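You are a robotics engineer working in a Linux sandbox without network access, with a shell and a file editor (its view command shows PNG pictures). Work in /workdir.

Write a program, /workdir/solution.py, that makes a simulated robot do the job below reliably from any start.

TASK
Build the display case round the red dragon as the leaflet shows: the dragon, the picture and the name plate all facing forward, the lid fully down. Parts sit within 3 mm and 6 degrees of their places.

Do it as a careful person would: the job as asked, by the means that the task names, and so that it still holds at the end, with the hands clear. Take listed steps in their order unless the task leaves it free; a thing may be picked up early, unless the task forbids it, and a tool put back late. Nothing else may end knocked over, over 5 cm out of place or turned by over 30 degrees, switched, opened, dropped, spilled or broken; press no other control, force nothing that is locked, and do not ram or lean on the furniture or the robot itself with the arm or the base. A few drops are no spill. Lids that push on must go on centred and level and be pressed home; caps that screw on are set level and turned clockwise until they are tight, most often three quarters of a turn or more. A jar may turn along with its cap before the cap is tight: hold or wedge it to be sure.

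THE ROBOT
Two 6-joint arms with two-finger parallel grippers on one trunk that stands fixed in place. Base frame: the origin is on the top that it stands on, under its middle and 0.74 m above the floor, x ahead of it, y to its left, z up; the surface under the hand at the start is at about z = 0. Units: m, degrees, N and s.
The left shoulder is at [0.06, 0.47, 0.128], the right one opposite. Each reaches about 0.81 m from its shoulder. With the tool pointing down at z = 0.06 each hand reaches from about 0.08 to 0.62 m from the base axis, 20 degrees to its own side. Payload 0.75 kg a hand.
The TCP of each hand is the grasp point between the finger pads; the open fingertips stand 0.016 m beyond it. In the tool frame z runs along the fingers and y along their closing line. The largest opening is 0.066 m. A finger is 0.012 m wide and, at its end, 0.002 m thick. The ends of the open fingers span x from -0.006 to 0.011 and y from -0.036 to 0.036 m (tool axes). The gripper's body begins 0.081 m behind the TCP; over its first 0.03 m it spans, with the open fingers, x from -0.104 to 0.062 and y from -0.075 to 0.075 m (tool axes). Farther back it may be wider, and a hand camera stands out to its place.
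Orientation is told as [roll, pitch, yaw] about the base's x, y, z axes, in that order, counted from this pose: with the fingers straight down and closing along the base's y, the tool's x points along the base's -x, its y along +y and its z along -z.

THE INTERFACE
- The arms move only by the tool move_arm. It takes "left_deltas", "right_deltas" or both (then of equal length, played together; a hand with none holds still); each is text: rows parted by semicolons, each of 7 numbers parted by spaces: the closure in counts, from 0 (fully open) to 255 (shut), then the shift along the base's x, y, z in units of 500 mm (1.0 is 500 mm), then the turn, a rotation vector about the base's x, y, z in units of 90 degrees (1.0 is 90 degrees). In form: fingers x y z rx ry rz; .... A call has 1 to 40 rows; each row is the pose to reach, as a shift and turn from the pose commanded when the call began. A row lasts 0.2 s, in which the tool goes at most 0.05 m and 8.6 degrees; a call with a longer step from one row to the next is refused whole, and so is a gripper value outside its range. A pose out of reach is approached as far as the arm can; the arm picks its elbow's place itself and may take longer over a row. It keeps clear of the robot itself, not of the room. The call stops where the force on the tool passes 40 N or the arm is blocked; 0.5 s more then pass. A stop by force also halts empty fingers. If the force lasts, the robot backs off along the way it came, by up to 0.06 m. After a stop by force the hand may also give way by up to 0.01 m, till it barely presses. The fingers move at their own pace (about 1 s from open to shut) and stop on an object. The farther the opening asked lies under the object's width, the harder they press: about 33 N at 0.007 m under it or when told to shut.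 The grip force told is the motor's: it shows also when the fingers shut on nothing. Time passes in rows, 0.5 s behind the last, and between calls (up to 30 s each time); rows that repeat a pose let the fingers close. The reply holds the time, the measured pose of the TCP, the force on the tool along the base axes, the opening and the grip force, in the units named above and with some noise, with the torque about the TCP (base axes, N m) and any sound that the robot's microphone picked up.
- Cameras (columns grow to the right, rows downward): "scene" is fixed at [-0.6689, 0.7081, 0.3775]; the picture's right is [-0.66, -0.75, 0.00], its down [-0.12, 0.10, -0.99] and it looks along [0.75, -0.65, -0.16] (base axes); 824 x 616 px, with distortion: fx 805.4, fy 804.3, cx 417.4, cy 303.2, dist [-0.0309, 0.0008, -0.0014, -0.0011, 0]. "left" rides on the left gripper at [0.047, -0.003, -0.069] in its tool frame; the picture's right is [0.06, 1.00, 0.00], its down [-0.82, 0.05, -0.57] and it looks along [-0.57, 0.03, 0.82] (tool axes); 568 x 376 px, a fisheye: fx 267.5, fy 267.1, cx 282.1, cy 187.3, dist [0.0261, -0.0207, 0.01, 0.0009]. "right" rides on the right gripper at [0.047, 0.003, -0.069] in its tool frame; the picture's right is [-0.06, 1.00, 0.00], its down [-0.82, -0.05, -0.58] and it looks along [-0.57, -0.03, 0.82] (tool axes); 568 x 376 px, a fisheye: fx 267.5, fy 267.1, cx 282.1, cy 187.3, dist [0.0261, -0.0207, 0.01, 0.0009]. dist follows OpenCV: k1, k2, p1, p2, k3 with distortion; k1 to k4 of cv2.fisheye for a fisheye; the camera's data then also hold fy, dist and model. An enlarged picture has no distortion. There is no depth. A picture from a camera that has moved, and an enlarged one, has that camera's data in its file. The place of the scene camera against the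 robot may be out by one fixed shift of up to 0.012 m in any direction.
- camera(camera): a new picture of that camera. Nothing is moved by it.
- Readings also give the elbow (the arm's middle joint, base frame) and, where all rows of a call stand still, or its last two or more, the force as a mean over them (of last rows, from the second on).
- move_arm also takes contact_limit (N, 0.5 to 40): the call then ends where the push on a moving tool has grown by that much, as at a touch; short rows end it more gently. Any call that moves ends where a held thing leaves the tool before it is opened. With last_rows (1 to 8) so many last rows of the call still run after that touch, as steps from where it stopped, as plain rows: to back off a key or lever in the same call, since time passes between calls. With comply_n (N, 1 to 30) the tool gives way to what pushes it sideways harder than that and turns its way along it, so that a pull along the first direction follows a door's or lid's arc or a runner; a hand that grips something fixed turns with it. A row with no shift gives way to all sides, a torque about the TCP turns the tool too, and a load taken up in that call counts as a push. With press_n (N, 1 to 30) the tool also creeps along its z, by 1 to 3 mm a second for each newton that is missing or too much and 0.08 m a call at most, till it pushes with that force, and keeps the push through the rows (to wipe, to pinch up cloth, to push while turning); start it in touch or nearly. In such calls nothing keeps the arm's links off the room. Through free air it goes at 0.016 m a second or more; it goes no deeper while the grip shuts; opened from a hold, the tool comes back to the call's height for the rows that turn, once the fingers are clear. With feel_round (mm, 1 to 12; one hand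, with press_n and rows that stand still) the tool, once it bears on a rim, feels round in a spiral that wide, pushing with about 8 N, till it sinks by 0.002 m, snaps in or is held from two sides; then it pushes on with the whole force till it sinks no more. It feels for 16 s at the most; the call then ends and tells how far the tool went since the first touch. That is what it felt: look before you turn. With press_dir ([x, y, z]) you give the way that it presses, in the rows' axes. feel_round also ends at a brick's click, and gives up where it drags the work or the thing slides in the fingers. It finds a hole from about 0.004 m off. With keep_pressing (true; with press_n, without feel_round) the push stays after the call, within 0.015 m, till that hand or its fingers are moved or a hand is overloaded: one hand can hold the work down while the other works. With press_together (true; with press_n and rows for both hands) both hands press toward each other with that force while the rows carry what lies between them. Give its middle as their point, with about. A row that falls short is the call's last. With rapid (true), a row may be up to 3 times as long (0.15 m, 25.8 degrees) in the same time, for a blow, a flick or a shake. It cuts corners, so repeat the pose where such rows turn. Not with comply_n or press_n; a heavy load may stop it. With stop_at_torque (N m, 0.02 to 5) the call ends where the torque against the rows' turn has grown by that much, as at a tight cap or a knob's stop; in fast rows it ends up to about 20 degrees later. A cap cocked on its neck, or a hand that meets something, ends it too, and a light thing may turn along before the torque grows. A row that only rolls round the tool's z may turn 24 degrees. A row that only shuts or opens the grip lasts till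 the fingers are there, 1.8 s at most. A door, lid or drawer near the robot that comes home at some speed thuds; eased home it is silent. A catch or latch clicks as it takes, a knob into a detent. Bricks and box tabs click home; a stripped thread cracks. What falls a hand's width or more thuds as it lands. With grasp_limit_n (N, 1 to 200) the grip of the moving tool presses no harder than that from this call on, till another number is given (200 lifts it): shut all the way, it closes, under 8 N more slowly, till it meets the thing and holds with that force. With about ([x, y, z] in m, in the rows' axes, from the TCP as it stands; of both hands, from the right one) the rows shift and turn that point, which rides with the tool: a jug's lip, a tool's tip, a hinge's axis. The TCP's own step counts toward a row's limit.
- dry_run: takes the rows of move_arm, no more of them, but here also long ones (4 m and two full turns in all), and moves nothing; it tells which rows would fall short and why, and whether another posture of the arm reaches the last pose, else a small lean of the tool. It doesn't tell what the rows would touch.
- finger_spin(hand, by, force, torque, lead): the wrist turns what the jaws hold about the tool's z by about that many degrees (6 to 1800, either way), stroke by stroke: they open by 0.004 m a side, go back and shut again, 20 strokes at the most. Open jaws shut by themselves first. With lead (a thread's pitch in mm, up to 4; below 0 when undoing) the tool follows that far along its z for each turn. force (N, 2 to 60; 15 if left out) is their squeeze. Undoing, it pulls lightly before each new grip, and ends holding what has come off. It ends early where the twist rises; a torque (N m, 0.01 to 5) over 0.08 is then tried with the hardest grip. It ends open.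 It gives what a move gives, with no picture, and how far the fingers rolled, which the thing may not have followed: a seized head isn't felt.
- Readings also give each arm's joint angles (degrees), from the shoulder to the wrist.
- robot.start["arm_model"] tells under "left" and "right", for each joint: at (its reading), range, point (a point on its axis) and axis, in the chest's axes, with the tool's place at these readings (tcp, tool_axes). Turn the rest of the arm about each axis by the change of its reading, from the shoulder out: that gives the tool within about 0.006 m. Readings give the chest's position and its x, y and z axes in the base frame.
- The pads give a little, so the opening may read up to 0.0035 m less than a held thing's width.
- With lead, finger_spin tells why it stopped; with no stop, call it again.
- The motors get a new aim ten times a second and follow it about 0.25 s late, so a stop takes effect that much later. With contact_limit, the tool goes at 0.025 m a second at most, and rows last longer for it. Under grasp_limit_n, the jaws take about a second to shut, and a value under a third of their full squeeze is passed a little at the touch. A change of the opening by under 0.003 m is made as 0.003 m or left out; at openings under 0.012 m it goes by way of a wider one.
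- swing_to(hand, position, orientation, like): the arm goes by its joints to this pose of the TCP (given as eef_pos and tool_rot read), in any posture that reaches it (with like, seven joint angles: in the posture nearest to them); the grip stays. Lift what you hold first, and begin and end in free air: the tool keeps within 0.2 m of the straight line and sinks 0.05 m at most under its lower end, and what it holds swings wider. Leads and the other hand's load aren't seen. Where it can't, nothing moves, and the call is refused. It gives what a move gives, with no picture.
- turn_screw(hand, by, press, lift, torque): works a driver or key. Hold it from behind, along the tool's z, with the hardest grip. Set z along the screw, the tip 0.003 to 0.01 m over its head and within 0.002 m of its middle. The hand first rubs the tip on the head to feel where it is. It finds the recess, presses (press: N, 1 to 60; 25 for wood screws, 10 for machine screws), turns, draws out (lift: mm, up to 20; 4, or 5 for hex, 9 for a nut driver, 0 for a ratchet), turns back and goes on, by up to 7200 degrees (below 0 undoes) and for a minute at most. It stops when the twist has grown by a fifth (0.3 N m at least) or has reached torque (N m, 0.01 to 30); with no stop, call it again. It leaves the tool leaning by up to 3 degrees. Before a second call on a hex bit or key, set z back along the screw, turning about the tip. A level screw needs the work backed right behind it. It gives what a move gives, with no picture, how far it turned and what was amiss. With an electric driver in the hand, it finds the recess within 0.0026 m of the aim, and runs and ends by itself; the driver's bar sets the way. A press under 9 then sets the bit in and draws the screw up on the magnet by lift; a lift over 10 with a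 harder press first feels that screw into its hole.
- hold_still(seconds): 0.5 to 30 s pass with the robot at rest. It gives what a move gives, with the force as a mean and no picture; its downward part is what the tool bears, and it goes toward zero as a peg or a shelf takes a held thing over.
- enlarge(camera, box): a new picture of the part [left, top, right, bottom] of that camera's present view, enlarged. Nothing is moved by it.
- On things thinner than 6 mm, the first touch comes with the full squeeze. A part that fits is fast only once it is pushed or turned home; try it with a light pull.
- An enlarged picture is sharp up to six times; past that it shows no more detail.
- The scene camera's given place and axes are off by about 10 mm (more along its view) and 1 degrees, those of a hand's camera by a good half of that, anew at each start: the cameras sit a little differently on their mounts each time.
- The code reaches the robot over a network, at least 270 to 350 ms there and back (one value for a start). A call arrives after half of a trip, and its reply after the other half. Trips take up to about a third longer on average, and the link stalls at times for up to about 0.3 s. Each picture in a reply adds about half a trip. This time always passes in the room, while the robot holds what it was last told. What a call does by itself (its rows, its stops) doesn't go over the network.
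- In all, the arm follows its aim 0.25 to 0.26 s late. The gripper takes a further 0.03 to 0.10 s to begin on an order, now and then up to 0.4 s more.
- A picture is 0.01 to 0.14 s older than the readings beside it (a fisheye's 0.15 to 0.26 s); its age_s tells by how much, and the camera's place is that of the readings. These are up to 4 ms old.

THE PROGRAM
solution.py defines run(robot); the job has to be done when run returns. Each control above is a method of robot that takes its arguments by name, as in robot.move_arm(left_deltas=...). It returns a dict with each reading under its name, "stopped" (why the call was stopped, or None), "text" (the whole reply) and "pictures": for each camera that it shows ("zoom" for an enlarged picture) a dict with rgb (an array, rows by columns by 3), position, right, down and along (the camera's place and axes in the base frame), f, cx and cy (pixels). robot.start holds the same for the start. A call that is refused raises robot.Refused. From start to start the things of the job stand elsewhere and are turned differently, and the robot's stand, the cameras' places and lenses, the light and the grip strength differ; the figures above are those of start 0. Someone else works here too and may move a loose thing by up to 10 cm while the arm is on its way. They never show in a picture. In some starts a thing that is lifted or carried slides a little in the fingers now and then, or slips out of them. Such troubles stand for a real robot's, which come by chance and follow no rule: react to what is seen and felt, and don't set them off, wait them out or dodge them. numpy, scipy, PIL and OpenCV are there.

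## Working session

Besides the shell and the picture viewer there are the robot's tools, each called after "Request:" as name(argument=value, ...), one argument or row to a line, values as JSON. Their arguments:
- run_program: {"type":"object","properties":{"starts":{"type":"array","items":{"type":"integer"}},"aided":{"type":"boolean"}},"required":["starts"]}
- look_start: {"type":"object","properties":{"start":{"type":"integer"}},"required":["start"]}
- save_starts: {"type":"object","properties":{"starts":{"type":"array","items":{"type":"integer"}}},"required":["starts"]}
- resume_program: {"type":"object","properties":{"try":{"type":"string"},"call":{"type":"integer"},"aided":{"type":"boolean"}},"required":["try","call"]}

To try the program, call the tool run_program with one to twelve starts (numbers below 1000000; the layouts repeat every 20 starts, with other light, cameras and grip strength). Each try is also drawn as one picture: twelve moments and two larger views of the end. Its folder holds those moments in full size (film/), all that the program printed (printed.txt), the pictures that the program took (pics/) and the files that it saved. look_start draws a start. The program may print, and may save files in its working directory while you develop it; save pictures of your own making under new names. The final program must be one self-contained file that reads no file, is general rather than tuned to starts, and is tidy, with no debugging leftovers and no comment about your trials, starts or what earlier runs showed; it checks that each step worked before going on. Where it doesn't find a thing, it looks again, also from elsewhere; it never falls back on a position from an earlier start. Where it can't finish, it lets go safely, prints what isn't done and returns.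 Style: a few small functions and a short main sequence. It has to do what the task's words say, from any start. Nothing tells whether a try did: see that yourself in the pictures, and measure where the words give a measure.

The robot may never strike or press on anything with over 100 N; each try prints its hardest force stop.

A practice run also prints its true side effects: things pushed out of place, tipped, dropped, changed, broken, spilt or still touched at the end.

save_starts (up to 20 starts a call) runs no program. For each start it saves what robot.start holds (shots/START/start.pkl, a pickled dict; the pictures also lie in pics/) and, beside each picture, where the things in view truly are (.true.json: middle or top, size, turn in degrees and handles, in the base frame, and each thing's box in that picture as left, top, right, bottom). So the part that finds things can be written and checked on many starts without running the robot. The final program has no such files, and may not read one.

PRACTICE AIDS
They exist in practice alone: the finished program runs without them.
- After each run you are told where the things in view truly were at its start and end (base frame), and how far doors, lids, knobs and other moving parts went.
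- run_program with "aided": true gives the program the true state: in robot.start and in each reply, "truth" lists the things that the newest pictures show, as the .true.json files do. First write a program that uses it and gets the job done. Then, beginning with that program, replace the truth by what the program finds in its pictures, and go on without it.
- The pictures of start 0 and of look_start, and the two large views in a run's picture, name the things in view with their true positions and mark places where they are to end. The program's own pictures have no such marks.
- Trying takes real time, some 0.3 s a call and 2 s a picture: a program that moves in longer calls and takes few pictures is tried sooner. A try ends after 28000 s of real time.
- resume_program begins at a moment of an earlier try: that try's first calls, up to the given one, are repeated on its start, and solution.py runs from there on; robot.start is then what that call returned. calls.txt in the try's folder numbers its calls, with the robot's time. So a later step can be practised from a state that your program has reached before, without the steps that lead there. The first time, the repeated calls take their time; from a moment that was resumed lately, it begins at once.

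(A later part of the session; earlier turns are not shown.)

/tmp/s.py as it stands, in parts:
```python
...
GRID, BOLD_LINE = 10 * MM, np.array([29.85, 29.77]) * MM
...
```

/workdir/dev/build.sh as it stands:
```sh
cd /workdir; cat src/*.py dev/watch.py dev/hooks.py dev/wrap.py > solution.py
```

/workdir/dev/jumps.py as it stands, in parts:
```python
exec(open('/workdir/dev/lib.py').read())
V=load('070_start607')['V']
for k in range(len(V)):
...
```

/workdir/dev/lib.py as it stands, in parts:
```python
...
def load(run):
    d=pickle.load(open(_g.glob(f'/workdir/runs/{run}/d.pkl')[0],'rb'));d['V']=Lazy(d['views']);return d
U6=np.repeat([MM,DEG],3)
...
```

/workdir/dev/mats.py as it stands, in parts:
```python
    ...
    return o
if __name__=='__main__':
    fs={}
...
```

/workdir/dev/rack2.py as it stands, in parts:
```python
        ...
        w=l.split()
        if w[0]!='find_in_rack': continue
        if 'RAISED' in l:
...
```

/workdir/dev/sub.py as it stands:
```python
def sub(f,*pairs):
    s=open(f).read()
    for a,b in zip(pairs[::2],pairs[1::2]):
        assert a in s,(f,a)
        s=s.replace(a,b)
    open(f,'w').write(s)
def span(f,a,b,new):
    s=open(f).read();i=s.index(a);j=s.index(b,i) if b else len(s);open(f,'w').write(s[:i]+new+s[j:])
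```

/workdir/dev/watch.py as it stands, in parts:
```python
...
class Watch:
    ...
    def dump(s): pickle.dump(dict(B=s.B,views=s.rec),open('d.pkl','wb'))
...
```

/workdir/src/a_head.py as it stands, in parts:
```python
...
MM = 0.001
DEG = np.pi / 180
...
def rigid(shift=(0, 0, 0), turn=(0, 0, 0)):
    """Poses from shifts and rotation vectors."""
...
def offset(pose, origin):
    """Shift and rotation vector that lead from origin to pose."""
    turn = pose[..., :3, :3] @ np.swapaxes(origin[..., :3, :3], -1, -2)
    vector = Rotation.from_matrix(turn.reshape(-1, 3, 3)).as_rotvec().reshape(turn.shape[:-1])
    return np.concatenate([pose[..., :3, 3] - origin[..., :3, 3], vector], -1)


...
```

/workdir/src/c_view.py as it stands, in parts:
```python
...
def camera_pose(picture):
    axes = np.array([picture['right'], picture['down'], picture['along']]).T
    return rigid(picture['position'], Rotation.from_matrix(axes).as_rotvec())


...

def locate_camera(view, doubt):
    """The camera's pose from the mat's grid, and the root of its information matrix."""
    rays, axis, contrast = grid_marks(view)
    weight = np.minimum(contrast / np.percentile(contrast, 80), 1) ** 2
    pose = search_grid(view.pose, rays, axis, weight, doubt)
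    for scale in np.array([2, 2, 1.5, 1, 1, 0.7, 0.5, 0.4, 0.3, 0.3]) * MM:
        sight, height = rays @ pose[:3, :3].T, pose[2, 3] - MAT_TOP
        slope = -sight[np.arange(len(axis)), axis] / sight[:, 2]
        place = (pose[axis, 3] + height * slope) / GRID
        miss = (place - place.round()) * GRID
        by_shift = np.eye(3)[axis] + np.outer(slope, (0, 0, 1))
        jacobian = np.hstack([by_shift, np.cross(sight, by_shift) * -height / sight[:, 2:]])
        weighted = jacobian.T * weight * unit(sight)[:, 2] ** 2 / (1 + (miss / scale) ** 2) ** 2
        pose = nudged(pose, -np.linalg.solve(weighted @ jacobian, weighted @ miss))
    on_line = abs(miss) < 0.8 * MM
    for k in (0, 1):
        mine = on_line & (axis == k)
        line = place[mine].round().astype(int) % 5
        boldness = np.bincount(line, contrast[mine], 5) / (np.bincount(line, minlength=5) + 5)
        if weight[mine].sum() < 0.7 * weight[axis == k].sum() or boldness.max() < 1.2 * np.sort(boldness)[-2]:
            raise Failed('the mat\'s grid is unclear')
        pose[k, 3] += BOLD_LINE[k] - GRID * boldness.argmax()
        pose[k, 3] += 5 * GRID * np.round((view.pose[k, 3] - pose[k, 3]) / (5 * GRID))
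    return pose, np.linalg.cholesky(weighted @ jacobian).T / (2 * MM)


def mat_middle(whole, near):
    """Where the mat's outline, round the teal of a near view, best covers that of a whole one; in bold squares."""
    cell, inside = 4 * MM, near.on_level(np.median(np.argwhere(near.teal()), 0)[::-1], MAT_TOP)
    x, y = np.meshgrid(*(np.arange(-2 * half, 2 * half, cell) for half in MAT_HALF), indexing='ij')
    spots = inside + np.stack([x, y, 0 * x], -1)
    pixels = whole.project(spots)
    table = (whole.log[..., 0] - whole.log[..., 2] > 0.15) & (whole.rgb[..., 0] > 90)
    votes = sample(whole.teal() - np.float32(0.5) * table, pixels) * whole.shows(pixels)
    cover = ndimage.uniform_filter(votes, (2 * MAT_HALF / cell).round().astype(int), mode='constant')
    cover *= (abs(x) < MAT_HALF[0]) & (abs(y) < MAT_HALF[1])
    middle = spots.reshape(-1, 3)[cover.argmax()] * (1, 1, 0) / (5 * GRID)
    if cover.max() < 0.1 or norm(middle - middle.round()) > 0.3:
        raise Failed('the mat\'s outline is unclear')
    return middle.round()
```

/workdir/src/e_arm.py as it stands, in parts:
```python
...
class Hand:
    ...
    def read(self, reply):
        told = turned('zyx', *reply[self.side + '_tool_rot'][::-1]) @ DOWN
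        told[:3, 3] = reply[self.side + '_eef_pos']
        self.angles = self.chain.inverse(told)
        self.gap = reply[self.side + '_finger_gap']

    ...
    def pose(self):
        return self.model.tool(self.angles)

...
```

```bash
cd /workdir && cat > /tmp/c.py <<'E'
exec(open('/workdir/dev/lib.py').read())
import json,os,inspect as _i
src=open('/workdir/src/c_view.py').read();a=src.index('def locate_camera');b=src.index('def mat_middle')
exec(src[a:b].replace("        if weight[mine].sum() <","        print('   ',k,(weight[mine].sum()/weight[axis==k].sum()).round(2),(boldness/boldness.max()).round(2),np.bincount(line,minlength=5))\n        if weight[mine].sum() <"))
d=load('070_start607');V=d['V']
pics=sorted(_g.glob('/workdir/runs/070_start607/pics/*_zoom.json'),key=lambda f:int(os.path.basename(f).split('_')[0]))
print(len(pics),len(V))
for k in (3,10,31,40,41,44,45,72):
    v=V[k];told=rigid(-d['B'])@camera_pose(json.load(open(pics[k])));print(k,'model-told',(offset(v.pose,told)/U6).round(1));v.pose=told
    try: c,_=locate_camera(v,8.75*DEG);print('  grid-told',(offset(c,told)/U6).round(1))
    except Failed as e: print(e)
E
OMP_NUM_THREADS=1 python /tmp/c.py
```

```text
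99 99
3 model-told [ 290.  -104.9    0.     0.     0.     0. ]
    0 0.92 [1.   0.41 0.39 0.32 0.42] [808 617 505 456 567]
    1 0.99 [1.   0.48 0.44 0.47 0.42] [1028  538  541  565  577]
  grid-told [ 2.   6.3  5.4  0.1  1.4 -0.6]
10 model-told [1.7 6.6 3.3 0.7 1.5 0.3]
    0 0.99 [1.   0.45 0.36 0.49 0.43] [479 448 388 514 425]
    1 1.0 [1.   0.53 0.44 0.5  0.46] [779 434 442 480 566]
  grid-told [1.7 6.4 3.3 0.8 1.5 0.3]
31 model-told [3.9 7.3 2.9 0.3 0.9 0.7]
    0 0.97 [0.55 0.54 0.47 1.   0.48] [299 639 492 418 190]
    1 0.95 [0.41 0.43 0.37 1.   0.43] [380 373 357 491 411]
  grid-told [4.1 7.3 3.1 0.3 1.  0.7]
40 model-told [-14.9   5.2   2.3   0.8   0.8   0.9]
    0 0.95 [0.51 1.   0.45 0.39 0.86] [394 802 601 557 649]
the mat's grid is unclear
41 model-told [ 3.9 50.9  6.5 -1.4  2.1 -1.4]
    0 0.92 [0.42 1.   0.51 0.51 0.5 ] [438 665 465 523 576]
    1 0.97 [0.54 0.48 0.46 0.45 1.  ] [671 457 502 558 953]
  grid-told [ 4.6  3.6  7.2 -1.7  2.2 -1.1]
44 model-told [-3.8  4.3  4.4  0.9 -0.   1.3]
    0 0.94 [0.46 0.42 1.   0.46 0.44] [668 545 747 291 493]
    1 0.97 [0.39 0.43 0.35 1.   0.47] [405 404 401 702 542]
  grid-told [4.3 7.  3.5 0.4 0.9 0.7]
45 model-told [ 4.9 50.5  6.2 -1.2  2.4 -1.3]
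    0 0.95 [0.53 0.43 1.   0.49 0.5 ] [665 513 705 525 561]
    1 0.98 [1.   0.54 0.47 0.44 0.47] [1033  744  533  538  646]
  grid-told [ 4.4  3.4  7.2 -1.7  2.2 -1. ]
72 model-told [0.4 2.9 5.6 1.4 0.5 1.4]
    0 0.96 [0.49 0.48 0.46 1.   0.56] [535 616 611 684 417]
    1 0.98 [0.51 0.48 1.   0.46 0.37] [491 542 831 472 460]
  grid-told [3.7 7.3 3.4 0.4 0.8 0.8]
```

```bash
cd /workdir; cat > dev/bold.py <<'E'
exec(open('/workdir/dev/lib.py').read())
from multiprocessing import Pool
src=open('/workdir/src/c_view.py').read();a=src.index('def locate_camera');b=src.index('    on_line = abs(miss)')
exec(src[a:b]+"    return pose,place,miss,axis,contrast,weight\n")
def one(run):
    V=load(run)['V'];o=[]
    for j in range(len(V)):
        i=V.l[j]
        if i['located'] is None or (j%3 and i['tag']!='find_in_rack'): continue
        v=V[j]
        try: pose,place,miss,axis,contrast,weight=locate_camera(v,2.5*DEG)
        except Exception: continue
        for k in (0,1):
            mine=(abs(miss)<.8*MM)&(axis==k)
            if weight[mine].sum()<.7*weight[axis==k].sum(): continue
            right=int(np.round((pose[k,3]+BOLD_LINE[k]-v.pose[k,3])/GRID))
            o.append((run,j,k,v.pose[2,3],((place[mine].round().astype(int)-right)%5).astype(np.int8),contrast[mine].astype(np.float32)))
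    return o
if __name__=='__main__':
    runs=[f.split('/')[-2] for p in ('055','056','065','068','070') for f in _g.glob(f'/workdir/runs/{p}*/d.pkl')]
    with Pool(3) as p: pickle.dump(sum(p.map(one,runs),[]),open('/tmp/bold.pkl','wb'))
E
time OMP_NUM_THREADS=1 OPENBLAS_NUM_THREADS=1 python dev/bold.py; cat > /tmp/c.py <<'E'
import pickle,numpy as np
R=[r for r in pickle.load(open('/tmp/bold.pkl','rb'))]
def mean(l,c): return np.bincount(l,c,5)/(np.bincount(l,minlength=5)+5)
M={'mean':mean,'clip90':lambda l,c:mean(l,np.minimum(c,np.percentile(c,90))),'clip85':lambda l,c:mean(l,np.minimum(c,np.percentile(c,85))),'clip2med':lambda l,c:mean(l,np.minimum(c,2*np.median(c))),'clip2.5med':lambda l,c:mean(l,np.minimum(c,2.5*np.median(c)))}
for n,f in M.items():
    out=[]
    for hi in (1,0):
        B=np.array([f(r[4],r[5]) for r in R if (r[3]>.15)==hi and r[0]!='070_start607']);S=np.sort(B,1);ok=S[:,-1]>=1.2*S[:,-2]
        out.append((len(B),'unclear',int((~ok).sum()),'wrong',int((ok&(B.argmax(1)>0)).sum()),np.percentile(B[:,0]/B[:,1:].max(1),[0,.3,1,50]).round(2).tolist()))
    print(n,*out,[(lambda b:(b/b.max()).round(2).tolist())(f(r[4],r[5])) for r in R if r[:3]==('070_start607',40,0)])
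E
python /tmp/c.py
```

```text
mean (2032, 'unclear', 4, 'wrong', 3, [0.32, 1.13, 1.4, 2.03]) (442, 'unclear', 8, 'wrong', 0, [0.0, 0.63, 1.07, 2.1]) [[1.0, 0.45, 0.39, 0.86, 0.51]]
clip90 (2032, 'unclear', 4, 'wrong', 3, [0.48, 1.19, 1.32, 1.86]) (442, 'unclear', 13, 'wrong', 0, [0.0, 0.63, 1.04, 1.96]) [[0.77, 0.57, 0.5, 1.0, 0.65]]
clip85 (2032, 'unclear', 10, 'wrong', 3, [0.51, 1.16, 1.24, 1.72]) (442, 'unclear', 33, 'wrong', 0, [0.0, 0.63, 0.99, 1.79]) [[0.79, 0.59, 0.52, 1.0, 0.67]]
clip2med (2032, 'unclear', 2, 'wrong', 3, [0.51, 1.23, 1.37, 1.81]) (442, 'unclear', 9, 'wrong', 0, [0.0, 0.63, 1.07, 1.83]) [[0.77, 0.55, 0.48, 1.0, 0.64]]
clip2.5med (2032, 'unclear', 2, 'wrong', 3, [0.47, 1.23, 1.41, 1.95]) (442, 'unclear', 8, 'wrong', 0, [0.0, 0.63, 1.07, 2.02]) [[0.78, 0.53, 0.46, 1.0, 0.61]]
real	0m34.832s
user	1m0.366s
sys	0m5.313s
```

```bash
cd /workdir && cat >> /tmp/c.py <<'E'
for r in R:
    b=M['clip2.5med'](r[4],r[5]);a=mean(r[4],r[5])
    if r[3]>.15 and (b.argmax() or a.argmax()) and r[0]!='070_start607': print(r[:3],(b/b.max()).round(2),(a/a.max()).round(2),np.bincount(r[4]))
E
python /tmp/c.py | tail -n +6
```

```text
('055_start306', 60, 0) [1.   0.47 0.7  0.49 0.44] [0.96 0.44 1.   0.47 0.42] [810 380 636 658 636]
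('056_start319', 66, 0) [0.48 0.73 0.52 0.44 1.  ] [0.32 1.   0.34 0.29 0.66] [386 647 684 652 784]
('056_start314', 62, 0) [1.   0.49 0.77 0.5  0.44] [0.87 0.42 1.   0.43 0.38] [802 379 650 697 634]
('068_start510', 62, 0) [0.48 0.7  0.51 0.45 1.  ] [0.34 1.   0.35 0.32 0.71] [393 631 679 665 758]
('068_start610', 65, 0) [0.47 0.69 0.48 0.43 1.  ] [0.38 1.   0.38 0.34 0.81] [387 640 654 682 809]
```

```bash
cd /workdir && python - <<'E'
exec(open('/workdir/dev/sub.py').read())
sub('/workdir/src/c_view.py','''        boldness = np.bincount(line, contrast[mine], 5) / (np.bincount(line, minlength=5) + 5)
''','''        without_glints = np.minimum(contrast[mine], 2.5 * np.median(contrast[mine]))
        boldness = np.bincount(line, without_glints, 5) / (np.bincount(line, minlength=5) + 5)
''')
E
sh dev/build.sh && python -c "import solution" && rm -f log.txt
```

```text
(no output)
```

Request:
run_program(
  starts=[607,610,611,612,613,614,615,616,617,618,619],
  aided=true,
)

```text
start 607: the program ran to its end; ended at 1051 s after 628 calls; force stops 0; side effects: none; picture: runs/071_start607/film.png
truly, at the start (base frame, m): dragon figurine middle [0.167, -0.288, 0.049], turned -11.0 degrees; name plate middle [0.218, -0.201, 0.02], turned -174.0 degrees; backdrop panel middle [0.379, 0.08, 0.058], turned -90.0 degrees; acrylic pane middle [0.319, 0.08, 0.058], turned -90.0 degrees; acrylic pane middle [0.259, 0.08, 0.058], turned -90.0 degrees; acrylic pane middle [0.199, 0.08, 0.058], turned -90.0 degrees; case lid middle [0.366, -0.327, 0.025], turned -168.0 degrees; case plinth middle [0.286, -0.105, 0.073], turned -90.0 degrees; work board middle [0.29, -0.105, 0.016], turned -90.0 degrees; display case leaflet middle [0.556, -0.115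, 0.133], turned -91.0 degrees
truly, at the end (base frame, m): dragon figurine middle [0.3, -0.105, 0.075], turned -91.0 degrees; name plate middle [0.225, -0.104, 0.043], turned -90.0 degrees; backdrop panel middle [0.351, -0.104, 0.088], turned -90.0 degrees; acrylic pane middle [0.3, -0.054, 0.088], turned -180.0 degrees; acrylic pane middle [0.25, -0.104, 0.088], turned -90.0 degrees; acrylic pane middle [0.3, -0.154, 0.088], turned -180.0 degrees; case lid middle [0.3, -0.105, 0.147], turned 90.0 degrees; case plinth middle [0.286, -0.104, 0.073], turned -90.0 degrees; work board middle [0.29, -0.104, 0.016], turned -90.0 degrees
Trying again: the dragon sits askew in the fingers.
Trying again: the right arm was stopped: stopped in row 5 (right hand): the held thing left the tool; the commanded pose is now the measured one.
The display case is built.

start 610: the program ran to its end; ended at 727 s after 462 calls; force stops 0; side effects: none; picture: runs/071_start610/film.png
truly, at the start (base frame, m): dragon figurine middle [0.233, -0.068, 0.049], turned -117.0 degrees; name plate middle [0.423, -0.232, 0.02], turned 170.0 degrees; backdrop panel middle [0.429, 0.23, 0.058], turned -90.0 degrees; acrylic pane middle [0.369, 0.23, 0.058], turned -90.0 degrees; acrylic pane middle [0.309, 0.23, 0.058], turned -90.0 degrees; acrylic pane middle [0.249, 0.23, 0.058], turned -90.0 degrees; case lid middle [0.403, -0.123, 0.025], turned -13.0 degrees; case plinth middle [0.336, 0.045, 0.073], turned -90.0 degrees; work board middle [0.34, 0.045, 0.016], turned -90.0 degrees; display case leaflet middle [0.6, 0.045, 0.133], turned -90.0 degrees
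truly, at the end (base frame, m): dragon figurine middle [0.351, 0.043, 0.075], turned -90.0 degrees; name plate middle [0.274, 0.044, 0.043], turned -90.0 degrees; backdrop panel middle [0.401, 0.045, 0.088], turned -90.0 degrees; acrylic pane middle [0.351, 0.094, 0.088], turned 180.0 degrees; acrylic pane middle [0.301, 0.044, 0.088], turned 90.0 degrees; acrylic pane middle [0.35, -0.005, 0.088], turned 0.0 degrees; case lid middle [0.35, 0.045, 0.147], turned -90.0 degrees
Trying again: the lid is no longer where it was.
The display case is built.

start 611: the program ran to its end; ended at 924 s after 537 calls; force stops 0; side effects: none; picture: runs/071_start611/film.png
truly, at the start (base frame, m): dragon figurine middle [0.116, -0.228, 0.049], turned -46.0 degrees; name plate middle [0.081, -0.013, 0.008], turned -117.0 degrees; backdrop panel middle [0.329, 0.18, 0.058], turned -90.0 degrees; acrylic pane middle [0.269, 0.18, 0.058], turned -90.0 degrees; acrylic pane middle [0.209, 0.18, 0.058], turned -90.0 degrees; acrylic pane middle [0.149, 0.18, 0.058], turned -90.0 degrees; case lid middle [0.295, -0.19, 0.025], turned -90.0 degrees; case plinth middle [0.236, -0.005, 0.073], turned -90.0 degrees; display case leaflet middle [0.503, -0.071, 0.133], turned -89.0 degrees; work board middle [0.24, -0.005, 0.016], turned -90.0 degrees
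truly, at the end (base frame, m): dragon figurine middle [0.25, -0.006, 0.075], turned -90.0 degrees; name plate middle [0.174, -0.005, 0.043], turned -90.0 degrees; backdrop panel middle [0.3, -0.005, 0.088], turned -90.0 degrees; acrylic pane middle [0.25, 0.045, 0.088], turned -180.0 degrees; acrylic pane middle [0.2, -0.005, 0.088], turned -90.0 degrees; acrylic pane middle [0.25, -0.055, 0.088], turned -180.0 degrees; case lid middle [0.25, -0.005, 0.147], turned 90.0 degrees
The display case is built.

start 612: the program ran to its end; ended at 732 s after 450 calls; force stops 0; side effects: none; picture: runs/071_start612/film.png
truly, at the start (base frame, m): dragon figurine middle [0.154, -0.16, 0.049], turned 48.0 degrees; name plate middle [0.242, -0.152, 0.02], turned -56.0 degrees; backdrop panel middle [0.379, 0.23, 0.058], turned -90.0 degrees; acrylic pane middle [0.319, 0.23, 0.058], turned -90.0 degrees; acrylic pane middle [0.259, 0.23, 0.058], turned -90.0 degrees; acrylic pane middle [0.199, 0.23, 0.058], turned -90.0 degrees; case lid middle [0.342, -0.18, 0.025], turned 97.0 degrees; case plinth middle [0.286, 0.045, 0.073], turned -90.0 degrees; work board middle [0.29, 0.045, 0.016], turned -90.0 degrees; display case leaflet middle [0.554, 0.092, 0.133], turned -90.0 degrees
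truly, at the end (base frame, m): dragon figurine middle [0.302, 0.044, 0.075], turned -92.0 degrees; name plate middle [0.224, 0.045, 0.043], turned -90.0 degrees; backdrop panel middle [0.35, 0.045, 0.088], turned -90.0 degrees; acrylic pane middle [0.3, 0.095, 0.088], turned -180.0 degrees; acrylic pane middle [0.25, 0.045, 0.088], turned 90.0 degrees; acrylic pane middle [0.3, -0.005, 0.088], turned 0.0 degrees; case lid middle [0.3, 0.045, 0.147], turned -90.0 degrees
The display case is built.

start 613: the program ran to its end; ended at 754 s after 484 calls; force stops 0; side effects: none; picture: runs/071_start613/film.png
truly, at the start (base frame, m): dragon figurine middle [0.119, -0.12, 0.049], turned 177.0 degrees; name plate middle [0.319, -0.27, 0.02], turned -156.0 degrees; backdrop panel middle [0.329, 0.18, 0.058], turned -90.0 degrees; acrylic pane middle [0.269, 0.18, 0.058], turned -90.0 degrees; acrylic pane middle [0.209, 0.18, 0.058], turned -90.0 degrees; acrylic pane middle [0.149, 0.18, 0.058], turned -90.0 degrees; case lid middle [0.311, -0.155, 0.025], turned -179.0 degrees; case plinth middle [0.236, -0.005, 0.073], turned -90.0 degrees; display case leaflet middle [0.501, 0.037, 0.133], turned -91.0 degrees; work board middle [0.24, -0.005, 0.016], turned -90.0 degrees
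truly, at the end (base frame, m): dragon figurine middle [0.251, -0.006, 0.075], turned -90.0 degrees; name plate middle [0.174, -0.005, 0.043], turned -90.0 degrees; backdrop panel middle [0.3, -0.006, 0.088], turned -90.0 degrees; acrylic pane middle [0.25, 0.044, 0.088], turned 180.0 degrees; acrylic pane middle [0.2, -0.006, 0.088], turned -90.0 degrees; acrylic pane middle [0.25, -0.055, 0.088], turned 180.0 degrees; case lid middle [0.25, -0.005, 0.147], turned 0.0 degrees
The display case is built.

start 614: the program ran to its end; ended at 694 s after 457 calls; force stops 0; side effects: none; picture: runs/071_start614/film.png
truly, at the start (base frame, m): dragon figurine middle [0.328, -0.284, 0.049], turned -107.0 degrees; name plate middle [0.134, -0.223, 0.02], turned -150.0 degrees; backdrop panel middle [0.329, 0.18, 0.058], turned -90.0 degrees; acrylic pane middle [0.269, 0.18, 0.058], turned -90.0 degrees; acrylic pane middle [0.209, 0.18, 0.058], turned -90.0 degrees; acrylic pane middle [0.149, 0.18, 0.058], turned -90.0 degrees; case lid middle [0.271, -0.165, 0.025], turned 88.0 degrees; case plinth middle [0.236, -0.005, 0.073], turned -90.0 degrees; work board middle [0.24, -0.005, 0.016], turned -90.0 degrees; display case leaflet middle [0.505, 0.043, 0.133], turned -89.0 degrees
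truly, at the end (base frame, m): dragon figurine middle [0.251, -0.006, 0.075], turned -90.0 degrees; name plate middle [0.174, -0.005, 0.043], turned -89.0 degrees; backdrop panel middle [0.301, -0.005, 0.088], turned -90.0 degrees; acrylic pane middle [0.251, 0.045, 0.088], turned -180.0 degrees; acrylic pane middle [0.201, -0.005, 0.088], turned -90.0 degrees; acrylic pane middle [0.25, -0.055, 0.088], turned -180.0 degrees; case lid middle [0.25, -0.006, 0.147], turned -90.0 degrees
Trying again: the lid is no longer where it was.
The display case is built.

start 615: the program ran to its end; ended at 754 s after 470 calls; force stops 0; side effects: none; picture: runs/071_start615/film.png
truly, at the start (base frame, m): dragon figurine middle [0.167, 0.057, 0.049], turned -84.0 degrees; name plate middle [0.16, -0.097, 0.02], turned 178.0 degrees; backdrop panel middle [0.379, 0.28, 0.058], turned -90.0 degrees; acrylic pane middle [0.319, 0.28, 0.058], turned -90.0 degrees; acrylic pane middle [0.259, 0.28, 0.058], turned -90.0 degrees; acrylic pane middle [0.199, 0.28, 0.058], turned -90.0 degrees; case lid middle [0.33, -0.07, 0.025], turned -82.0 degrees; case plinth middle [0.286, 0.095, 0.073], turned -90.0 degrees; work board middle [0.29, 0.095, 0.016], turned -90.0 degrees; display case leaflet middle [0.552, 0.069, 0.133], turned -91.0 degrees
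truly, at the end (base frame, m): dragon figurine middle [0.301, 0.093, 0.075], turned -90.0 degrees; name plate middle [0.224, 0.094, 0.043], turned -90.0 degrees; backdrop panel middle [0.35, 0.094, 0.088], turned -90.0 degrees; acrylic pane middle [0.3, 0.144, 0.088], turned 0.0 degrees; acrylic pane middle [0.251, 0.094, 0.088], turned -90.0 degrees; acrylic pane middle [0.301, 0.044, 0.088], turned 0.0 degrees; case lid middle [0.3, 0.095, 0.147], turned 0.0 degrees; case plinth middle [0.286, 0.094, 0.073], turned -90.0 degrees; work board middle [0.29, 0.095, 0.016], turned -90.0 degrees
Trying again: the lid is no longer where it was.
The display case is built.

start 616: the program ran to its end; ended at 775 s after 513 calls; force stops 0; side effects: none; picture: runs/071_start616/film.png
truly, at the start (base frame, m): dragon figurine middle [0.169, -0.182, 0.049], turned 173.0 degrees; name plate middle [0.141, -0.092, 0.018], turned 158.0 degrees; backdrop panel middle [0.379, 0.23, 0.058], turned -90.0 degrees; acrylic pane middle [0.319, 0.23, 0.058], turned -90.0 degrees; acrylic pane middle [0.259, 0.23, 0.058], turned -90.0 degrees; acrylic pane middle [0.199, 0.23, 0.058], turned -90.0 degrees; case lid middle [0.35, -0.168, 0.025], turned -80.0 degrees; case plinth middle [0.286, 0.045, 0.073], turned -90.0 degrees; display case leaflet middle [0.553, -0.006, 0.133], turned -90.0 degrees; work board middle [0.29, 0.045, 0.016], turned -90.0 degrees
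truly, at the end (base frame, m): dragon figurine middle [0.301, 0.043, 0.075], turned -91.0 degrees; name plate middle [0.225, 0.045, 0.043], turned -90.0 degrees; backdrop panel middle [0.35, 0.045, 0.088], turned -90.0 degrees; acrylic pane middle [0.301, 0.095, 0.088], turned 180.0 degrees; acrylic pane middle [0.251, 0.045, 0.088], turned 90.0 degrees; acrylic pane middle [0.3, -0.005, 0.088], turned 0.0 degrees; case lid middle [0.3, 0.046, 0.147], turned 180.0 degrees
The display case is built.

start 617: the program ran to its end; ended at 805 s after 488 calls; force stops 0; side effects: none; picture: runs/071_start617/film.png
truly, at the start (base frame, m): dragon figurine middle [0.103, -0.027, 0.049], turned -83.0 degrees; name plate middle [0.114, 0.115, 0.02], turned -143.0 degrees; backdrop panel middle [0.329, 0.23, 0.058], turned -90.0 degrees; acrylic pane middle [0.269, 0.23, 0.058], turned -90.0 degrees; acrylic pane middle [0.209, 0.23, 0.058], turned -90.0 degrees; acrylic pane middle [0.149, 0.23, 0.058], turned -90.0 degrees; case lid middle [0.264, -0.099, 0.025], turned 0.0 degrees; display case leaflet middle [0.499, 0.062, 0.133], turned -88.0 degrees; case plinth middle [0.236, 0.045, 0.073], turned -90.0 degrees; work board middle [0.24, 0.045, 0.016], turned -90.0 degrees
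truly, at the end (base frame, m): dragon figurine middle [0.251, 0.043, 0.075], turned -90.0 degrees; name plate middle [0.174, 0.044, 0.043], turned -90.0 degrees; backdrop panel middle [0.301, 0.044, 0.088], turned -90.0 degrees; acrylic pane middle [0.251, 0.094, 0.088], turned 0.0 degrees; acrylic pane middle [0.201, 0.044, 0.088], turned 90.0 degrees; acrylic pane middle [0.251, -0.006, 0.088], turned 0.0 degrees; case lid middle [0.25, 0.045, 0.147], turned 90.0 degrees
The display case is built.

start 618: the program ran to its end; ended at 700 s after 463 calls; force stops 0; side effects: none; picture: runs/071_start618/film.png
truly, at the start (base frame, m): dragon figurine middle [0.145, -0.146, 0.049], turned 178.0 degrees; name plate middle [0.116, -0.076, 0.02], turned -38.0 degrees; backdrop panel middle [0.329, 0.18, 0.058], turned -90.0 degrees; acrylic pane middle [0.269, 0.18, 0.058], turned -90.0 degrees; acrylic pane middle [0.209, 0.18, 0.058], turned -90.0 degrees; acrylic pane middle [0.149, 0.18, 0.058], turned -90.0 degrees; case lid middle [0.315, -0.211, 0.025], turned 77.0 degrees; display case leaflet middle [0.5, -0.005, 0.133], turned -90.0 degrees; case plinth middle [0.236, -0.005, 0.073], turned -90.0 degrees; work board middle [0.24, -0.005, 0.016], turned -90.0 degrees
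truly, at the end (base frame, m): dragon figurine middle [0.251, -0.006, 0.075], turned -91.0 degrees; name plate middle [0.174, -0.004, 0.043], turned -90.0 degrees; backdrop panel middle [0.3, -0.005, 0.088], turned -90.0 degrees; acrylic pane middle [0.25, 0.045, 0.088], turned 180.0 degrees; acrylic pane middle [0.2, -0.005, 0.088], turned 90.0 degrees; acrylic pane middle [0.25, -0.055, 0.088], turned 180.0 degrees; case lid middle [0.25, -0.005, 0.147], turned -90.0 degrees
The display case is built.

start 619: the program ran to its end; ended at 850 s after 527 calls; force stops 0; side effects: none; picture: runs/071_start619/film.png
truly, at the start (base frame, m): dragon figurine middle [0.27, -0.266, 0.045], turned 81.0 degrees; name plate middle [0.166, -0.166, 0.02], turned -122.0 degrees; backdrop panel middle [0.379, 0.23, 0.058], turned -90.0 degrees; acrylic pane middle [0.319, 0.23, 0.058], turned -90.0 degrees; acrylic pane middle [0.259, 0.23, 0.058], turned -90.0 degrees; acrylic pane middle [0.199, 0.23, 0.058], turned -90.0 degrees; case lid middle [0.366, -0.111, 0.025], turned -178.0 degrees; case plinth middle [0.286, 0.045, 0.073], turned -90.0 degrees; work board middle [0.29, 0.045, 0.016], turned -90.0 degrees; display case leaflet middle [0.55, 0.045, 0.133], turned -90.0 degrees
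truly, at the end (base frame, m): dragon figurine middle [0.3, 0.043, 0.075], turned -89.0 degrees; name plate middle [0.224, 0.045, 0.043], turned -90.0 degrees; backdrop panel middle [0.35, 0.045, 0.088], turned -90.0 degrees; acrylic pane middle [0.3, 0.095, 0.088], turned 0.0 degrees; acrylic pane middle [0.25, 0.045, 0.088], turned 90.0 degrees; acrylic pane middle [0.3, -0.005, 0.088], turned 0.0 degrees; case lid middle [0.3, 0.045, 0.147], turned 90.0 degrees
The display case is built.
```

```bash
cd /workdir && OMP_NUM_THREADS=1 python dev/pstat.py 071 | cut -c1-120 && cat src/*.py > solution.py && cp solution.py bak/final_F.py && python -c "import solution" && awk 'length > 120' solution.py | wc -l && grep -c "open(\|pickle\|truth" solution.py
```

```text
44 pecks [ 0 42  2]
slides [41  1  0  2  0  0  0]
feel err [3.41 4.41 5.02 5.92 6.79]
71/619 fr:l sl11 y0.1 t1:4@112 t0:1@83 1 in
71/619 ri:l sl10 y0.4 t1:3@109 t0:1@108 t1:1@85 2 in
0
0
```

Request:
run_program(
  starts=[700,701,702,703,704,705,706,707,708,709],
)

```text
start 700: the program ran to its end; ended at 726 s after 467 calls; force stops 0; side effects: none; picture: runs/072_start700/film.png
truly, at the start (base frame, m): dragon figurine middle [0.143, -0.123, 0.049], turned -80.0 degrees; name plate middle [0.194, -0.317, 0.016], turned -109.0 degrees; backdrop panel middle [0.329, 0.18, 0.058], turned -90.0 degrees; acrylic pane middle [0.269, 0.18, 0.058], turned -90.0 degrees; acrylic pane middle [0.209, 0.18, 0.058], turned -90.0 degrees; acrylic pane middle [0.149, 0.18, 0.058], turned -90.0 degrees; case lid middle [0.295, -0.19, 0.025], turned -90.0 degrees; case plinth middle [0.236, -0.005, 0.073], turned -90.0 degrees; display case leaflet middle [0.5, -0.005, 0.133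], turned -90.0 degrees; work board middle [0.24, -0.005, 0.016], turned -90.0 degrees
truly, at the end (base frame, m): dragon figurine middle [0.251, -0.005, 0.075], turned -90.0 degrees; name plate middle [0.174, -0.005, 0.043], turned -90.0 degrees; backdrop panel middle [0.3, -0.005, 0.088], turned -90.0 degrees; acrylic pane middle [0.25, 0.045, 0.088], turned 0.0 degrees; acrylic pane middle [0.2, -0.005, 0.088], turned -90.0 degrees; acrylic pane middle [0.25, -0.054, 0.088], turned 180.0 degrees; case lid middle [0.249, -0.004, 0.147], turned -180.0 degrees
The display case is built.

start 701: the program ran to its end; ended at 818 s after 486 calls; force stops 0; side effects: none; picture: runs/072_start701/film.png
truly, at the start (base frame, m): dragon figurine middle [0.202, -0.053, 0.049], turned -61.0 degrees; name plate middle [0.127, 0.058, 0.008], turned 63.0 degrees; backdrop panel middle [0.379, 0.28, 0.058], turned -90.0 degrees; acrylic pane middle [0.319, 0.28, 0.058], turned -90.0 degrees; acrylic pane middle [0.259, 0.28, 0.058], turned -90.0 degrees; acrylic pane middle [0.199, 0.28, 0.058], turned -90.0 degrees; case lid middle [0.345, -0.09, 0.025], turned -90.0 degrees; display case leaflet middle [0.557, 0.113, 0.133], turned -91.0 degrees; case plinth middle [0.286, 0.095, 0.073], turned -90.0 degrees; work board middle [0.29, 0.095, 0.016], turned -90.0 degrees
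truly, at the end (base frame, m): dragon figurine middle [0.302, 0.093, 0.075], turned -90.0 degrees; name plate middle [0.225, 0.094, 0.043], turned -90.0 degrees; backdrop panel middle [0.351, 0.094, 0.088], turned -90.0 degrees; acrylic pane middle [0.301, 0.144, 0.088], turned 0.0 degrees; acrylic pane middle [0.251, 0.094, 0.088], turned -90.0 degrees; acrylic pane middle [0.301, 0.044, 0.088], turned 0.0 degrees; case lid middle [0.3, 0.094, 0.147], turned -90.0 degrees; case plinth middle [0.286, 0.094, 0.073], turned -90.0 degrees; work board middle [0.29, 0.094, 0.016], turned -90.0 degrees
Trying again: the name plate is no longer where it was.
The display case is built.

start 702: the program ran to its end; ended at 783 s after 465 calls; force stops 0; side effects: none; picture: runs/072_start702/film.png
truly, at the start (base frame, m): dragon figurine middle [0.081, -0.193, 0.045], turned 50.0 degrees; name plate middle [0.181, -0.238, 0.02], turned -5.0 degrees; backdrop panel middle [0.329, 0.13, 0.058], turned -90.0 degrees; acrylic pane middle [0.269, 0.13, 0.058], turned -90.0 degrees; acrylic pane middle [0.209, 0.13, 0.058], turned -90.0 degrees; acrylic pane middle [0.149, 0.13, 0.058], turned -90.0 degrees; case lid middle [0.295, -0.24, 0.025], turned -90.0 degrees; display case leaflet middle [0.504, -0.042, 0.133], turned -89.0 degrees; case plinth middle [0.236, -0.055, 0.073], turned -90.0 degrees; work board middle [0.24, -0.055, 0.016], turned -90.0 degrees
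truly, at the end (base frame, m): dragon figurine middle [0.251, -0.055, 0.075], turned -90.0 degrees; name plate middle [0.174, -0.055, 0.043], turned -90.0 degrees; backdrop panel middle [0.3, -0.055, 0.088], turned -90.0 degrees; acrylic pane middle [0.25, -0.005, 0.088], turned 0.0 degrees; acrylic pane middle [0.2, -0.055, 0.088], turned -90.0 degrees; acrylic pane middle [0.25, -0.105, 0.088], turned -180.0 degrees; case lid middle [0.25, -0.055, 0.147], turned 90.0 degrees
The display case is built.

start 703: the program ran to its end; ended at 740 s after 498 calls; force stops 0; side effects: none; picture: runs/072_start703/film.png
truly, at the start (base frame, m): dragon figurine middle [0.203, -0.027, 0.049], turned 2.0 degrees; name plate middle [0.254, -0.161, 0.02], turned -117.0 degrees; backdrop panel middle [0.429, 0.18, 0.058], turned -90.0 degrees; acrylic pane middle [0.369, 0.18, 0.058], turned -90.0 degrees; acrylic pane middle [0.309, 0.18, 0.058], turned -90.0 degrees; acrylic pane middle [0.249, 0.18, 0.058], turned -90.0 degrees; case lid middle [0.395, -0.19, 0.025], turned -90.0 degrees; case plinth middle [0.336, -0.005, 0.073], turned -90.0 degrees; work board middle [0.34, -0.005, 0.016], turned -90.0 degrees; display case leaflet middle [0.6, -0.005, 0.133], turned -90.0 degrees
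truly, at the end (base frame, m): dragon figurine middle [0.351, -0.005, 0.075], turned -90.0 degrees; name plate middle [0.274, -0.005, 0.043], turned -90.0 degrees; backdrop panel middle [0.4, -0.005, 0.088], turned -90.0 degrees; acrylic pane middle [0.35, 0.045, 0.088], turned -180.0 degrees; acrylic pane middle [0.3, -0.005, 0.088], turned -90.0 degrees; acrylic pane middle [0.35, -0.055, 0.088], turned -180.0 degrees; case lid middle [0.35, -0.005, 0.147], turned 0.0 degrees
The display case is built.

start 704: the program ran to its end; ended at 798 s after 484 calls; force stops 0; side effects: none; picture: runs/072_start704/film.png
truly, at the start (base frame, m): dragon figurine middle [0.208, -0.172, 0.049], turned 117.0 degrees; name plate middle [0.258, -0.205, 0.02], turned -81.0 degrees; backdrop panel middle [0.429, 0.13, 0.058], turned -90.0 degrees; acrylic pane middle [0.369, 0.13, 0.058], turned -90.0 degrees; acrylic pane middle [0.309, 0.13, 0.058], turned -90.0 degrees; acrylic pane middle [0.249, 0.13, 0.058], turned -90.0 degrees; case lid middle [0.381, -0.267, 0.025], turned -171.0 degrees; case plinth middle [0.336, -0.055, 0.073], turned -90.0 degrees; work board middle [0.34, -0.055, 0.016], turned -90.0 degrees; display case leaflet middle [0.6, -0.057, 0.133], turned -90.0 degrees
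truly, at the end (base frame, m): dragon figurine middle [0.353, -0.056, 0.075], turned -90.0 degrees; name plate middle [0.275, -0.054, 0.043], turned -91.0 degrees; backdrop panel middle [0.401, -0.056, 0.088], turned -91.0 degrees; acrylic pane middle [0.352, -0.005, 0.088], turned 0.0 degrees; acrylic pane middle [0.301, -0.055, 0.088], turned -90.0 degrees; acrylic pane middle [0.35, -0.105, 0.088], turned 179.0 degrees; case lid middle [0.351, -0.055, 0.147], turned 90.0 degrees
The display case is built.

start 705: the program ran to its end; ended at 768 s after 460 calls; force stops 0; side effects: none; picture: runs/072_start705/film.png
truly, at the start (base frame, m): dragon figurine middle [0.29, -0.32, 0.014], turned 174.0 degrees; name plate middle [0.206, -0.162, 0.02], turned -90.0 degrees; backdrop panel middle [0.379, 0.23, 0.058], turned -90.0 degrees; acrylic pane middle [0.319, 0.23, 0.058], turned -90.0 degrees; acrylic pane middle [0.259, 0.23, 0.058], turned -90.0 degrees; acrylic pane middle [0.199, 0.23, 0.058], turned -90.0 degrees; case lid middle [0.345, -0.14, 0.025], turned -90.0 degrees; case plinth middle [0.286, 0.045, 0.073], turned -90.0 degrees; work board middle [0.29, 0.045, 0.016], turned -90.0 degrees; display case leaflet middle [0.55, 0.045, 0.133], turned -90.0 degrees
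truly, at the end (base frame, m): dragon figurine middle [0.302, 0.044, 0.075], turned -91.0 degrees; name plate middle [0.224, 0.045, 0.043], turned -90.0 degrees; backdrop panel middle [0.35, 0.045, 0.088], turned -90.0 degrees; acrylic pane middle [0.3, 0.095, 0.088], turned -180.0 degrees; acrylic pane middle [0.25, 0.045, 0.088], turned 90.0 degrees; acrylic pane middle [0.3, -0.005, 0.088], turned 0.0 degrees; case lid middle [0.3, 0.045, 0.147], turned 180.0 degrees
The display case is built.

start 706: the program ran to its end; ended at 734 s after 464 calls; force stops 0; side effects: none; picture: runs/072_start706/film.png
truly, at the start (base frame, m): dragon figurine middle [0.077, -0.108, 0.044], turned -108.0 degrees; name plate middle [0.133, -0.176, 0.02], turned -66.0 degrees; backdrop panel middle [0.329, 0.23, 0.058], turned -90.0 degrees; acrylic pane middle [0.269, 0.23, 0.058], turned -90.0 degrees; acrylic pane middle [0.209, 0.23, 0.058], turned -90.0 degrees; acrylic pane middle [0.149, 0.23, 0.058], turned -90.0 degrees; case lid middle [0.259, -0.153, 0.025], turned -99.0 degrees; display case leaflet middle [0.505, 0.026, 0.133], turned -90.0 degrees; case plinth middle [0.236, 0.045, 0.073], turned -90.0 degrees; work board middle [0.24, 0.045, 0.016], turned -90.0 degrees
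truly, at the end (base frame, m): dragon figurine middle [0.25, 0.043, 0.075], turned -89.0 degrees; name plate middle [0.174, 0.045, 0.043], turned -90.0 degrees; backdrop panel middle [0.3, 0.045, 0.088], turned -90.0 degrees; acrylic pane middle [0.25, 0.095, 0.088], turned -180.0 degrees; acrylic pane middle [0.2, 0.045, 0.088], turned -90.0 degrees; acrylic pane middle [0.25, -0.005, 0.088], turned 0.0 degrees; case lid middle [0.25, 0.045, 0.147], turned 180.0 degrees
The display case is built.

start 707: the program ran to its end; ended at 791 s after 492 calls; force stops 0; side effects: none; picture: runs/072_start707/film.png
truly, at the start (base frame, m): dragon figurine middle [0.167, -0.288, 0.049], turned -11.0 degrees; name plate middle [0.218, -0.201, 0.02], turned -174.0 degrees; backdrop panel middle [0.379, 0.08, 0.058], turned -90.0 degrees; acrylic pane middle [0.319, 0.08, 0.058], turned -90.0 degrees; acrylic pane middle [0.259, 0.08, 0.058], turned -90.0 degrees; acrylic pane middle [0.199, 0.08, 0.058], turned -90.0 degrees; case lid middle [0.366, -0.327, 0.025], turned -168.0 degrees; case plinth middle [0.286, -0.105, 0.073], turned -90.0 degrees; work board middle [0.29, -0.105, 0.016], turned -90.0 degrees; display case leaflet middle [0.556, -0.115, 0.133], turned -91.0 degrees
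truly, at the end (base frame, m): dragon figurine middle [0.302, -0.106, 0.075], turned -91.0 degrees; name plate middle [0.224, -0.105, 0.043], turned -89.0 degrees; backdrop panel middle [0.35, -0.105, 0.088], turned -90.0 degrees; acrylic pane middle [0.3, -0.055, 0.088], turned -180.0 degrees; acrylic pane middle [0.25, -0.105, 0.088], turned -90.0 degrees; acrylic pane middle [0.3, -0.155, 0.088], turned -180.0 degrees; case lid middle [0.3, -0.104, 0.147], turned 90.0 degrees; case plinth middle [0.286, -0.105, 0.073], turned -90.0 degrees; work board middle [0.29, -0.105, 0.016], turned -90.0 degrees
The display case is built.

start 708: the program ran to its end; ended at 834 s after 515 calls; force stops 0; side effects: none; picture: runs/072_start708/film.png
truly, at the start (base frame, m): dragon figurine middle [0.207, 0.026, 0.049], turned 119.0 degrees; name plate middle [0.201, -0.093, 0.02], turned 144.0 degrees; backdrop panel middle [0.429, 0.18, 0.058], turned -90.0 degrees; acrylic pane middle [0.369, 0.18, 0.058], turned -90.0 degrees; acrylic pane middle [0.309, 0.18, 0.058], turned -90.0 degrees; acrylic pane middle [0.249, 0.18, 0.058], turned -90.0 degrees; case lid middle [0.411, -0.184, 0.025], turned -77.0 degrees; case plinth middle [0.336, -0.005, 0.073], turned -90.0 degrees; work board middle [0.34, -0.005, 0.016], turned -90.0 degrees; display case leaflet middle [0.6, -0.005, 0.133], turned -90.0 degrees
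truly, at the end (base frame, m): dragon figurine middle [0.35, -0.007, 0.075], turned -90.0 degrees; name plate middle [0.274, -0.005, 0.043], turned -90.0 degrees; backdrop panel middle [0.4, -0.005, 0.088], turned -90.0 degrees; acrylic pane middle [0.35, 0.045, 0.088], turned -180.0 degrees; acrylic pane middle [0.3, -0.005, 0.088], turned -90.0 degrees; acrylic pane middle [0.35, -0.055, 0.088], turned 180.0 degrees; case lid middle [0.35, -0.006, 0.147], turned -180.0 degrees
Trying again: the right arm was stopped: stopped in row 5 (right hand): the held thing left the tool; the commanded pose is now the measured one.
The display case is built.

start 709: the program ran to its end; ended at 881 s after 521 calls; force stops 1, the hardest at 47 N; side effects: none; picture: runs/072_start709/film.png
truly, at the start (base frame, m): dragon figurine middle [0.12, -0.228, 0.049], turned 39.0 degrees; name plate middle [0.29, -0.315, 0.008], turned -155.0 degrees; backdrop panel middle [0.329, 0.18, 0.058], turned -90.0 degrees; acrylic pane middle [0.269, 0.18, 0.058], turned -90.0 degrees; acrylic pane middle [0.209, 0.18, 0.058], turned -90.0 degrees; acrylic pane middle [0.149, 0.18, 0.058], turned -90.0 degrees; case lid middle [0.278, -0.172, 0.025], turned 71.0 degrees; display case leaflet middle [0.496, 0.005, 0.133], turned -89.0 degrees; case plinth middle [0.236, -0.005, 0.073], turned -90.0 degrees; work board middle [0.24, -0.005, 0.016], turned -90.0 degrees
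truly, at the end (base frame, m): dragon figurine middle [0.251, -0.005, 0.075], turned -91.0 degrees; name plate middle [0.174, -0.004, 0.043], turned -90.0 degrees; backdrop panel middle [0.3, -0.004, 0.088], turned -90.0 degrees; acrylic pane middle [0.25, 0.045, 0.088], turned 0.0 degrees; acrylic pane middle [0.2, -0.004, 0.088], turned -90.0 degrees; acrylic pane middle [0.25, -0.054, 0.088], turned -180.0 degrees; case lid middle [0.25, -0.005, 0.147], turned -90.0 degrees
Trying again: the right arm was stopped: stopped in row 1 (right hand): the force on the tool passed its limit at 47 N (the readings are from after the stop); the commanded pose is now the measured one.
The display case is built.
```

```bash
cd /workdir; cmp solution.py bak/final_F.py && echo same
```

```text
same
```

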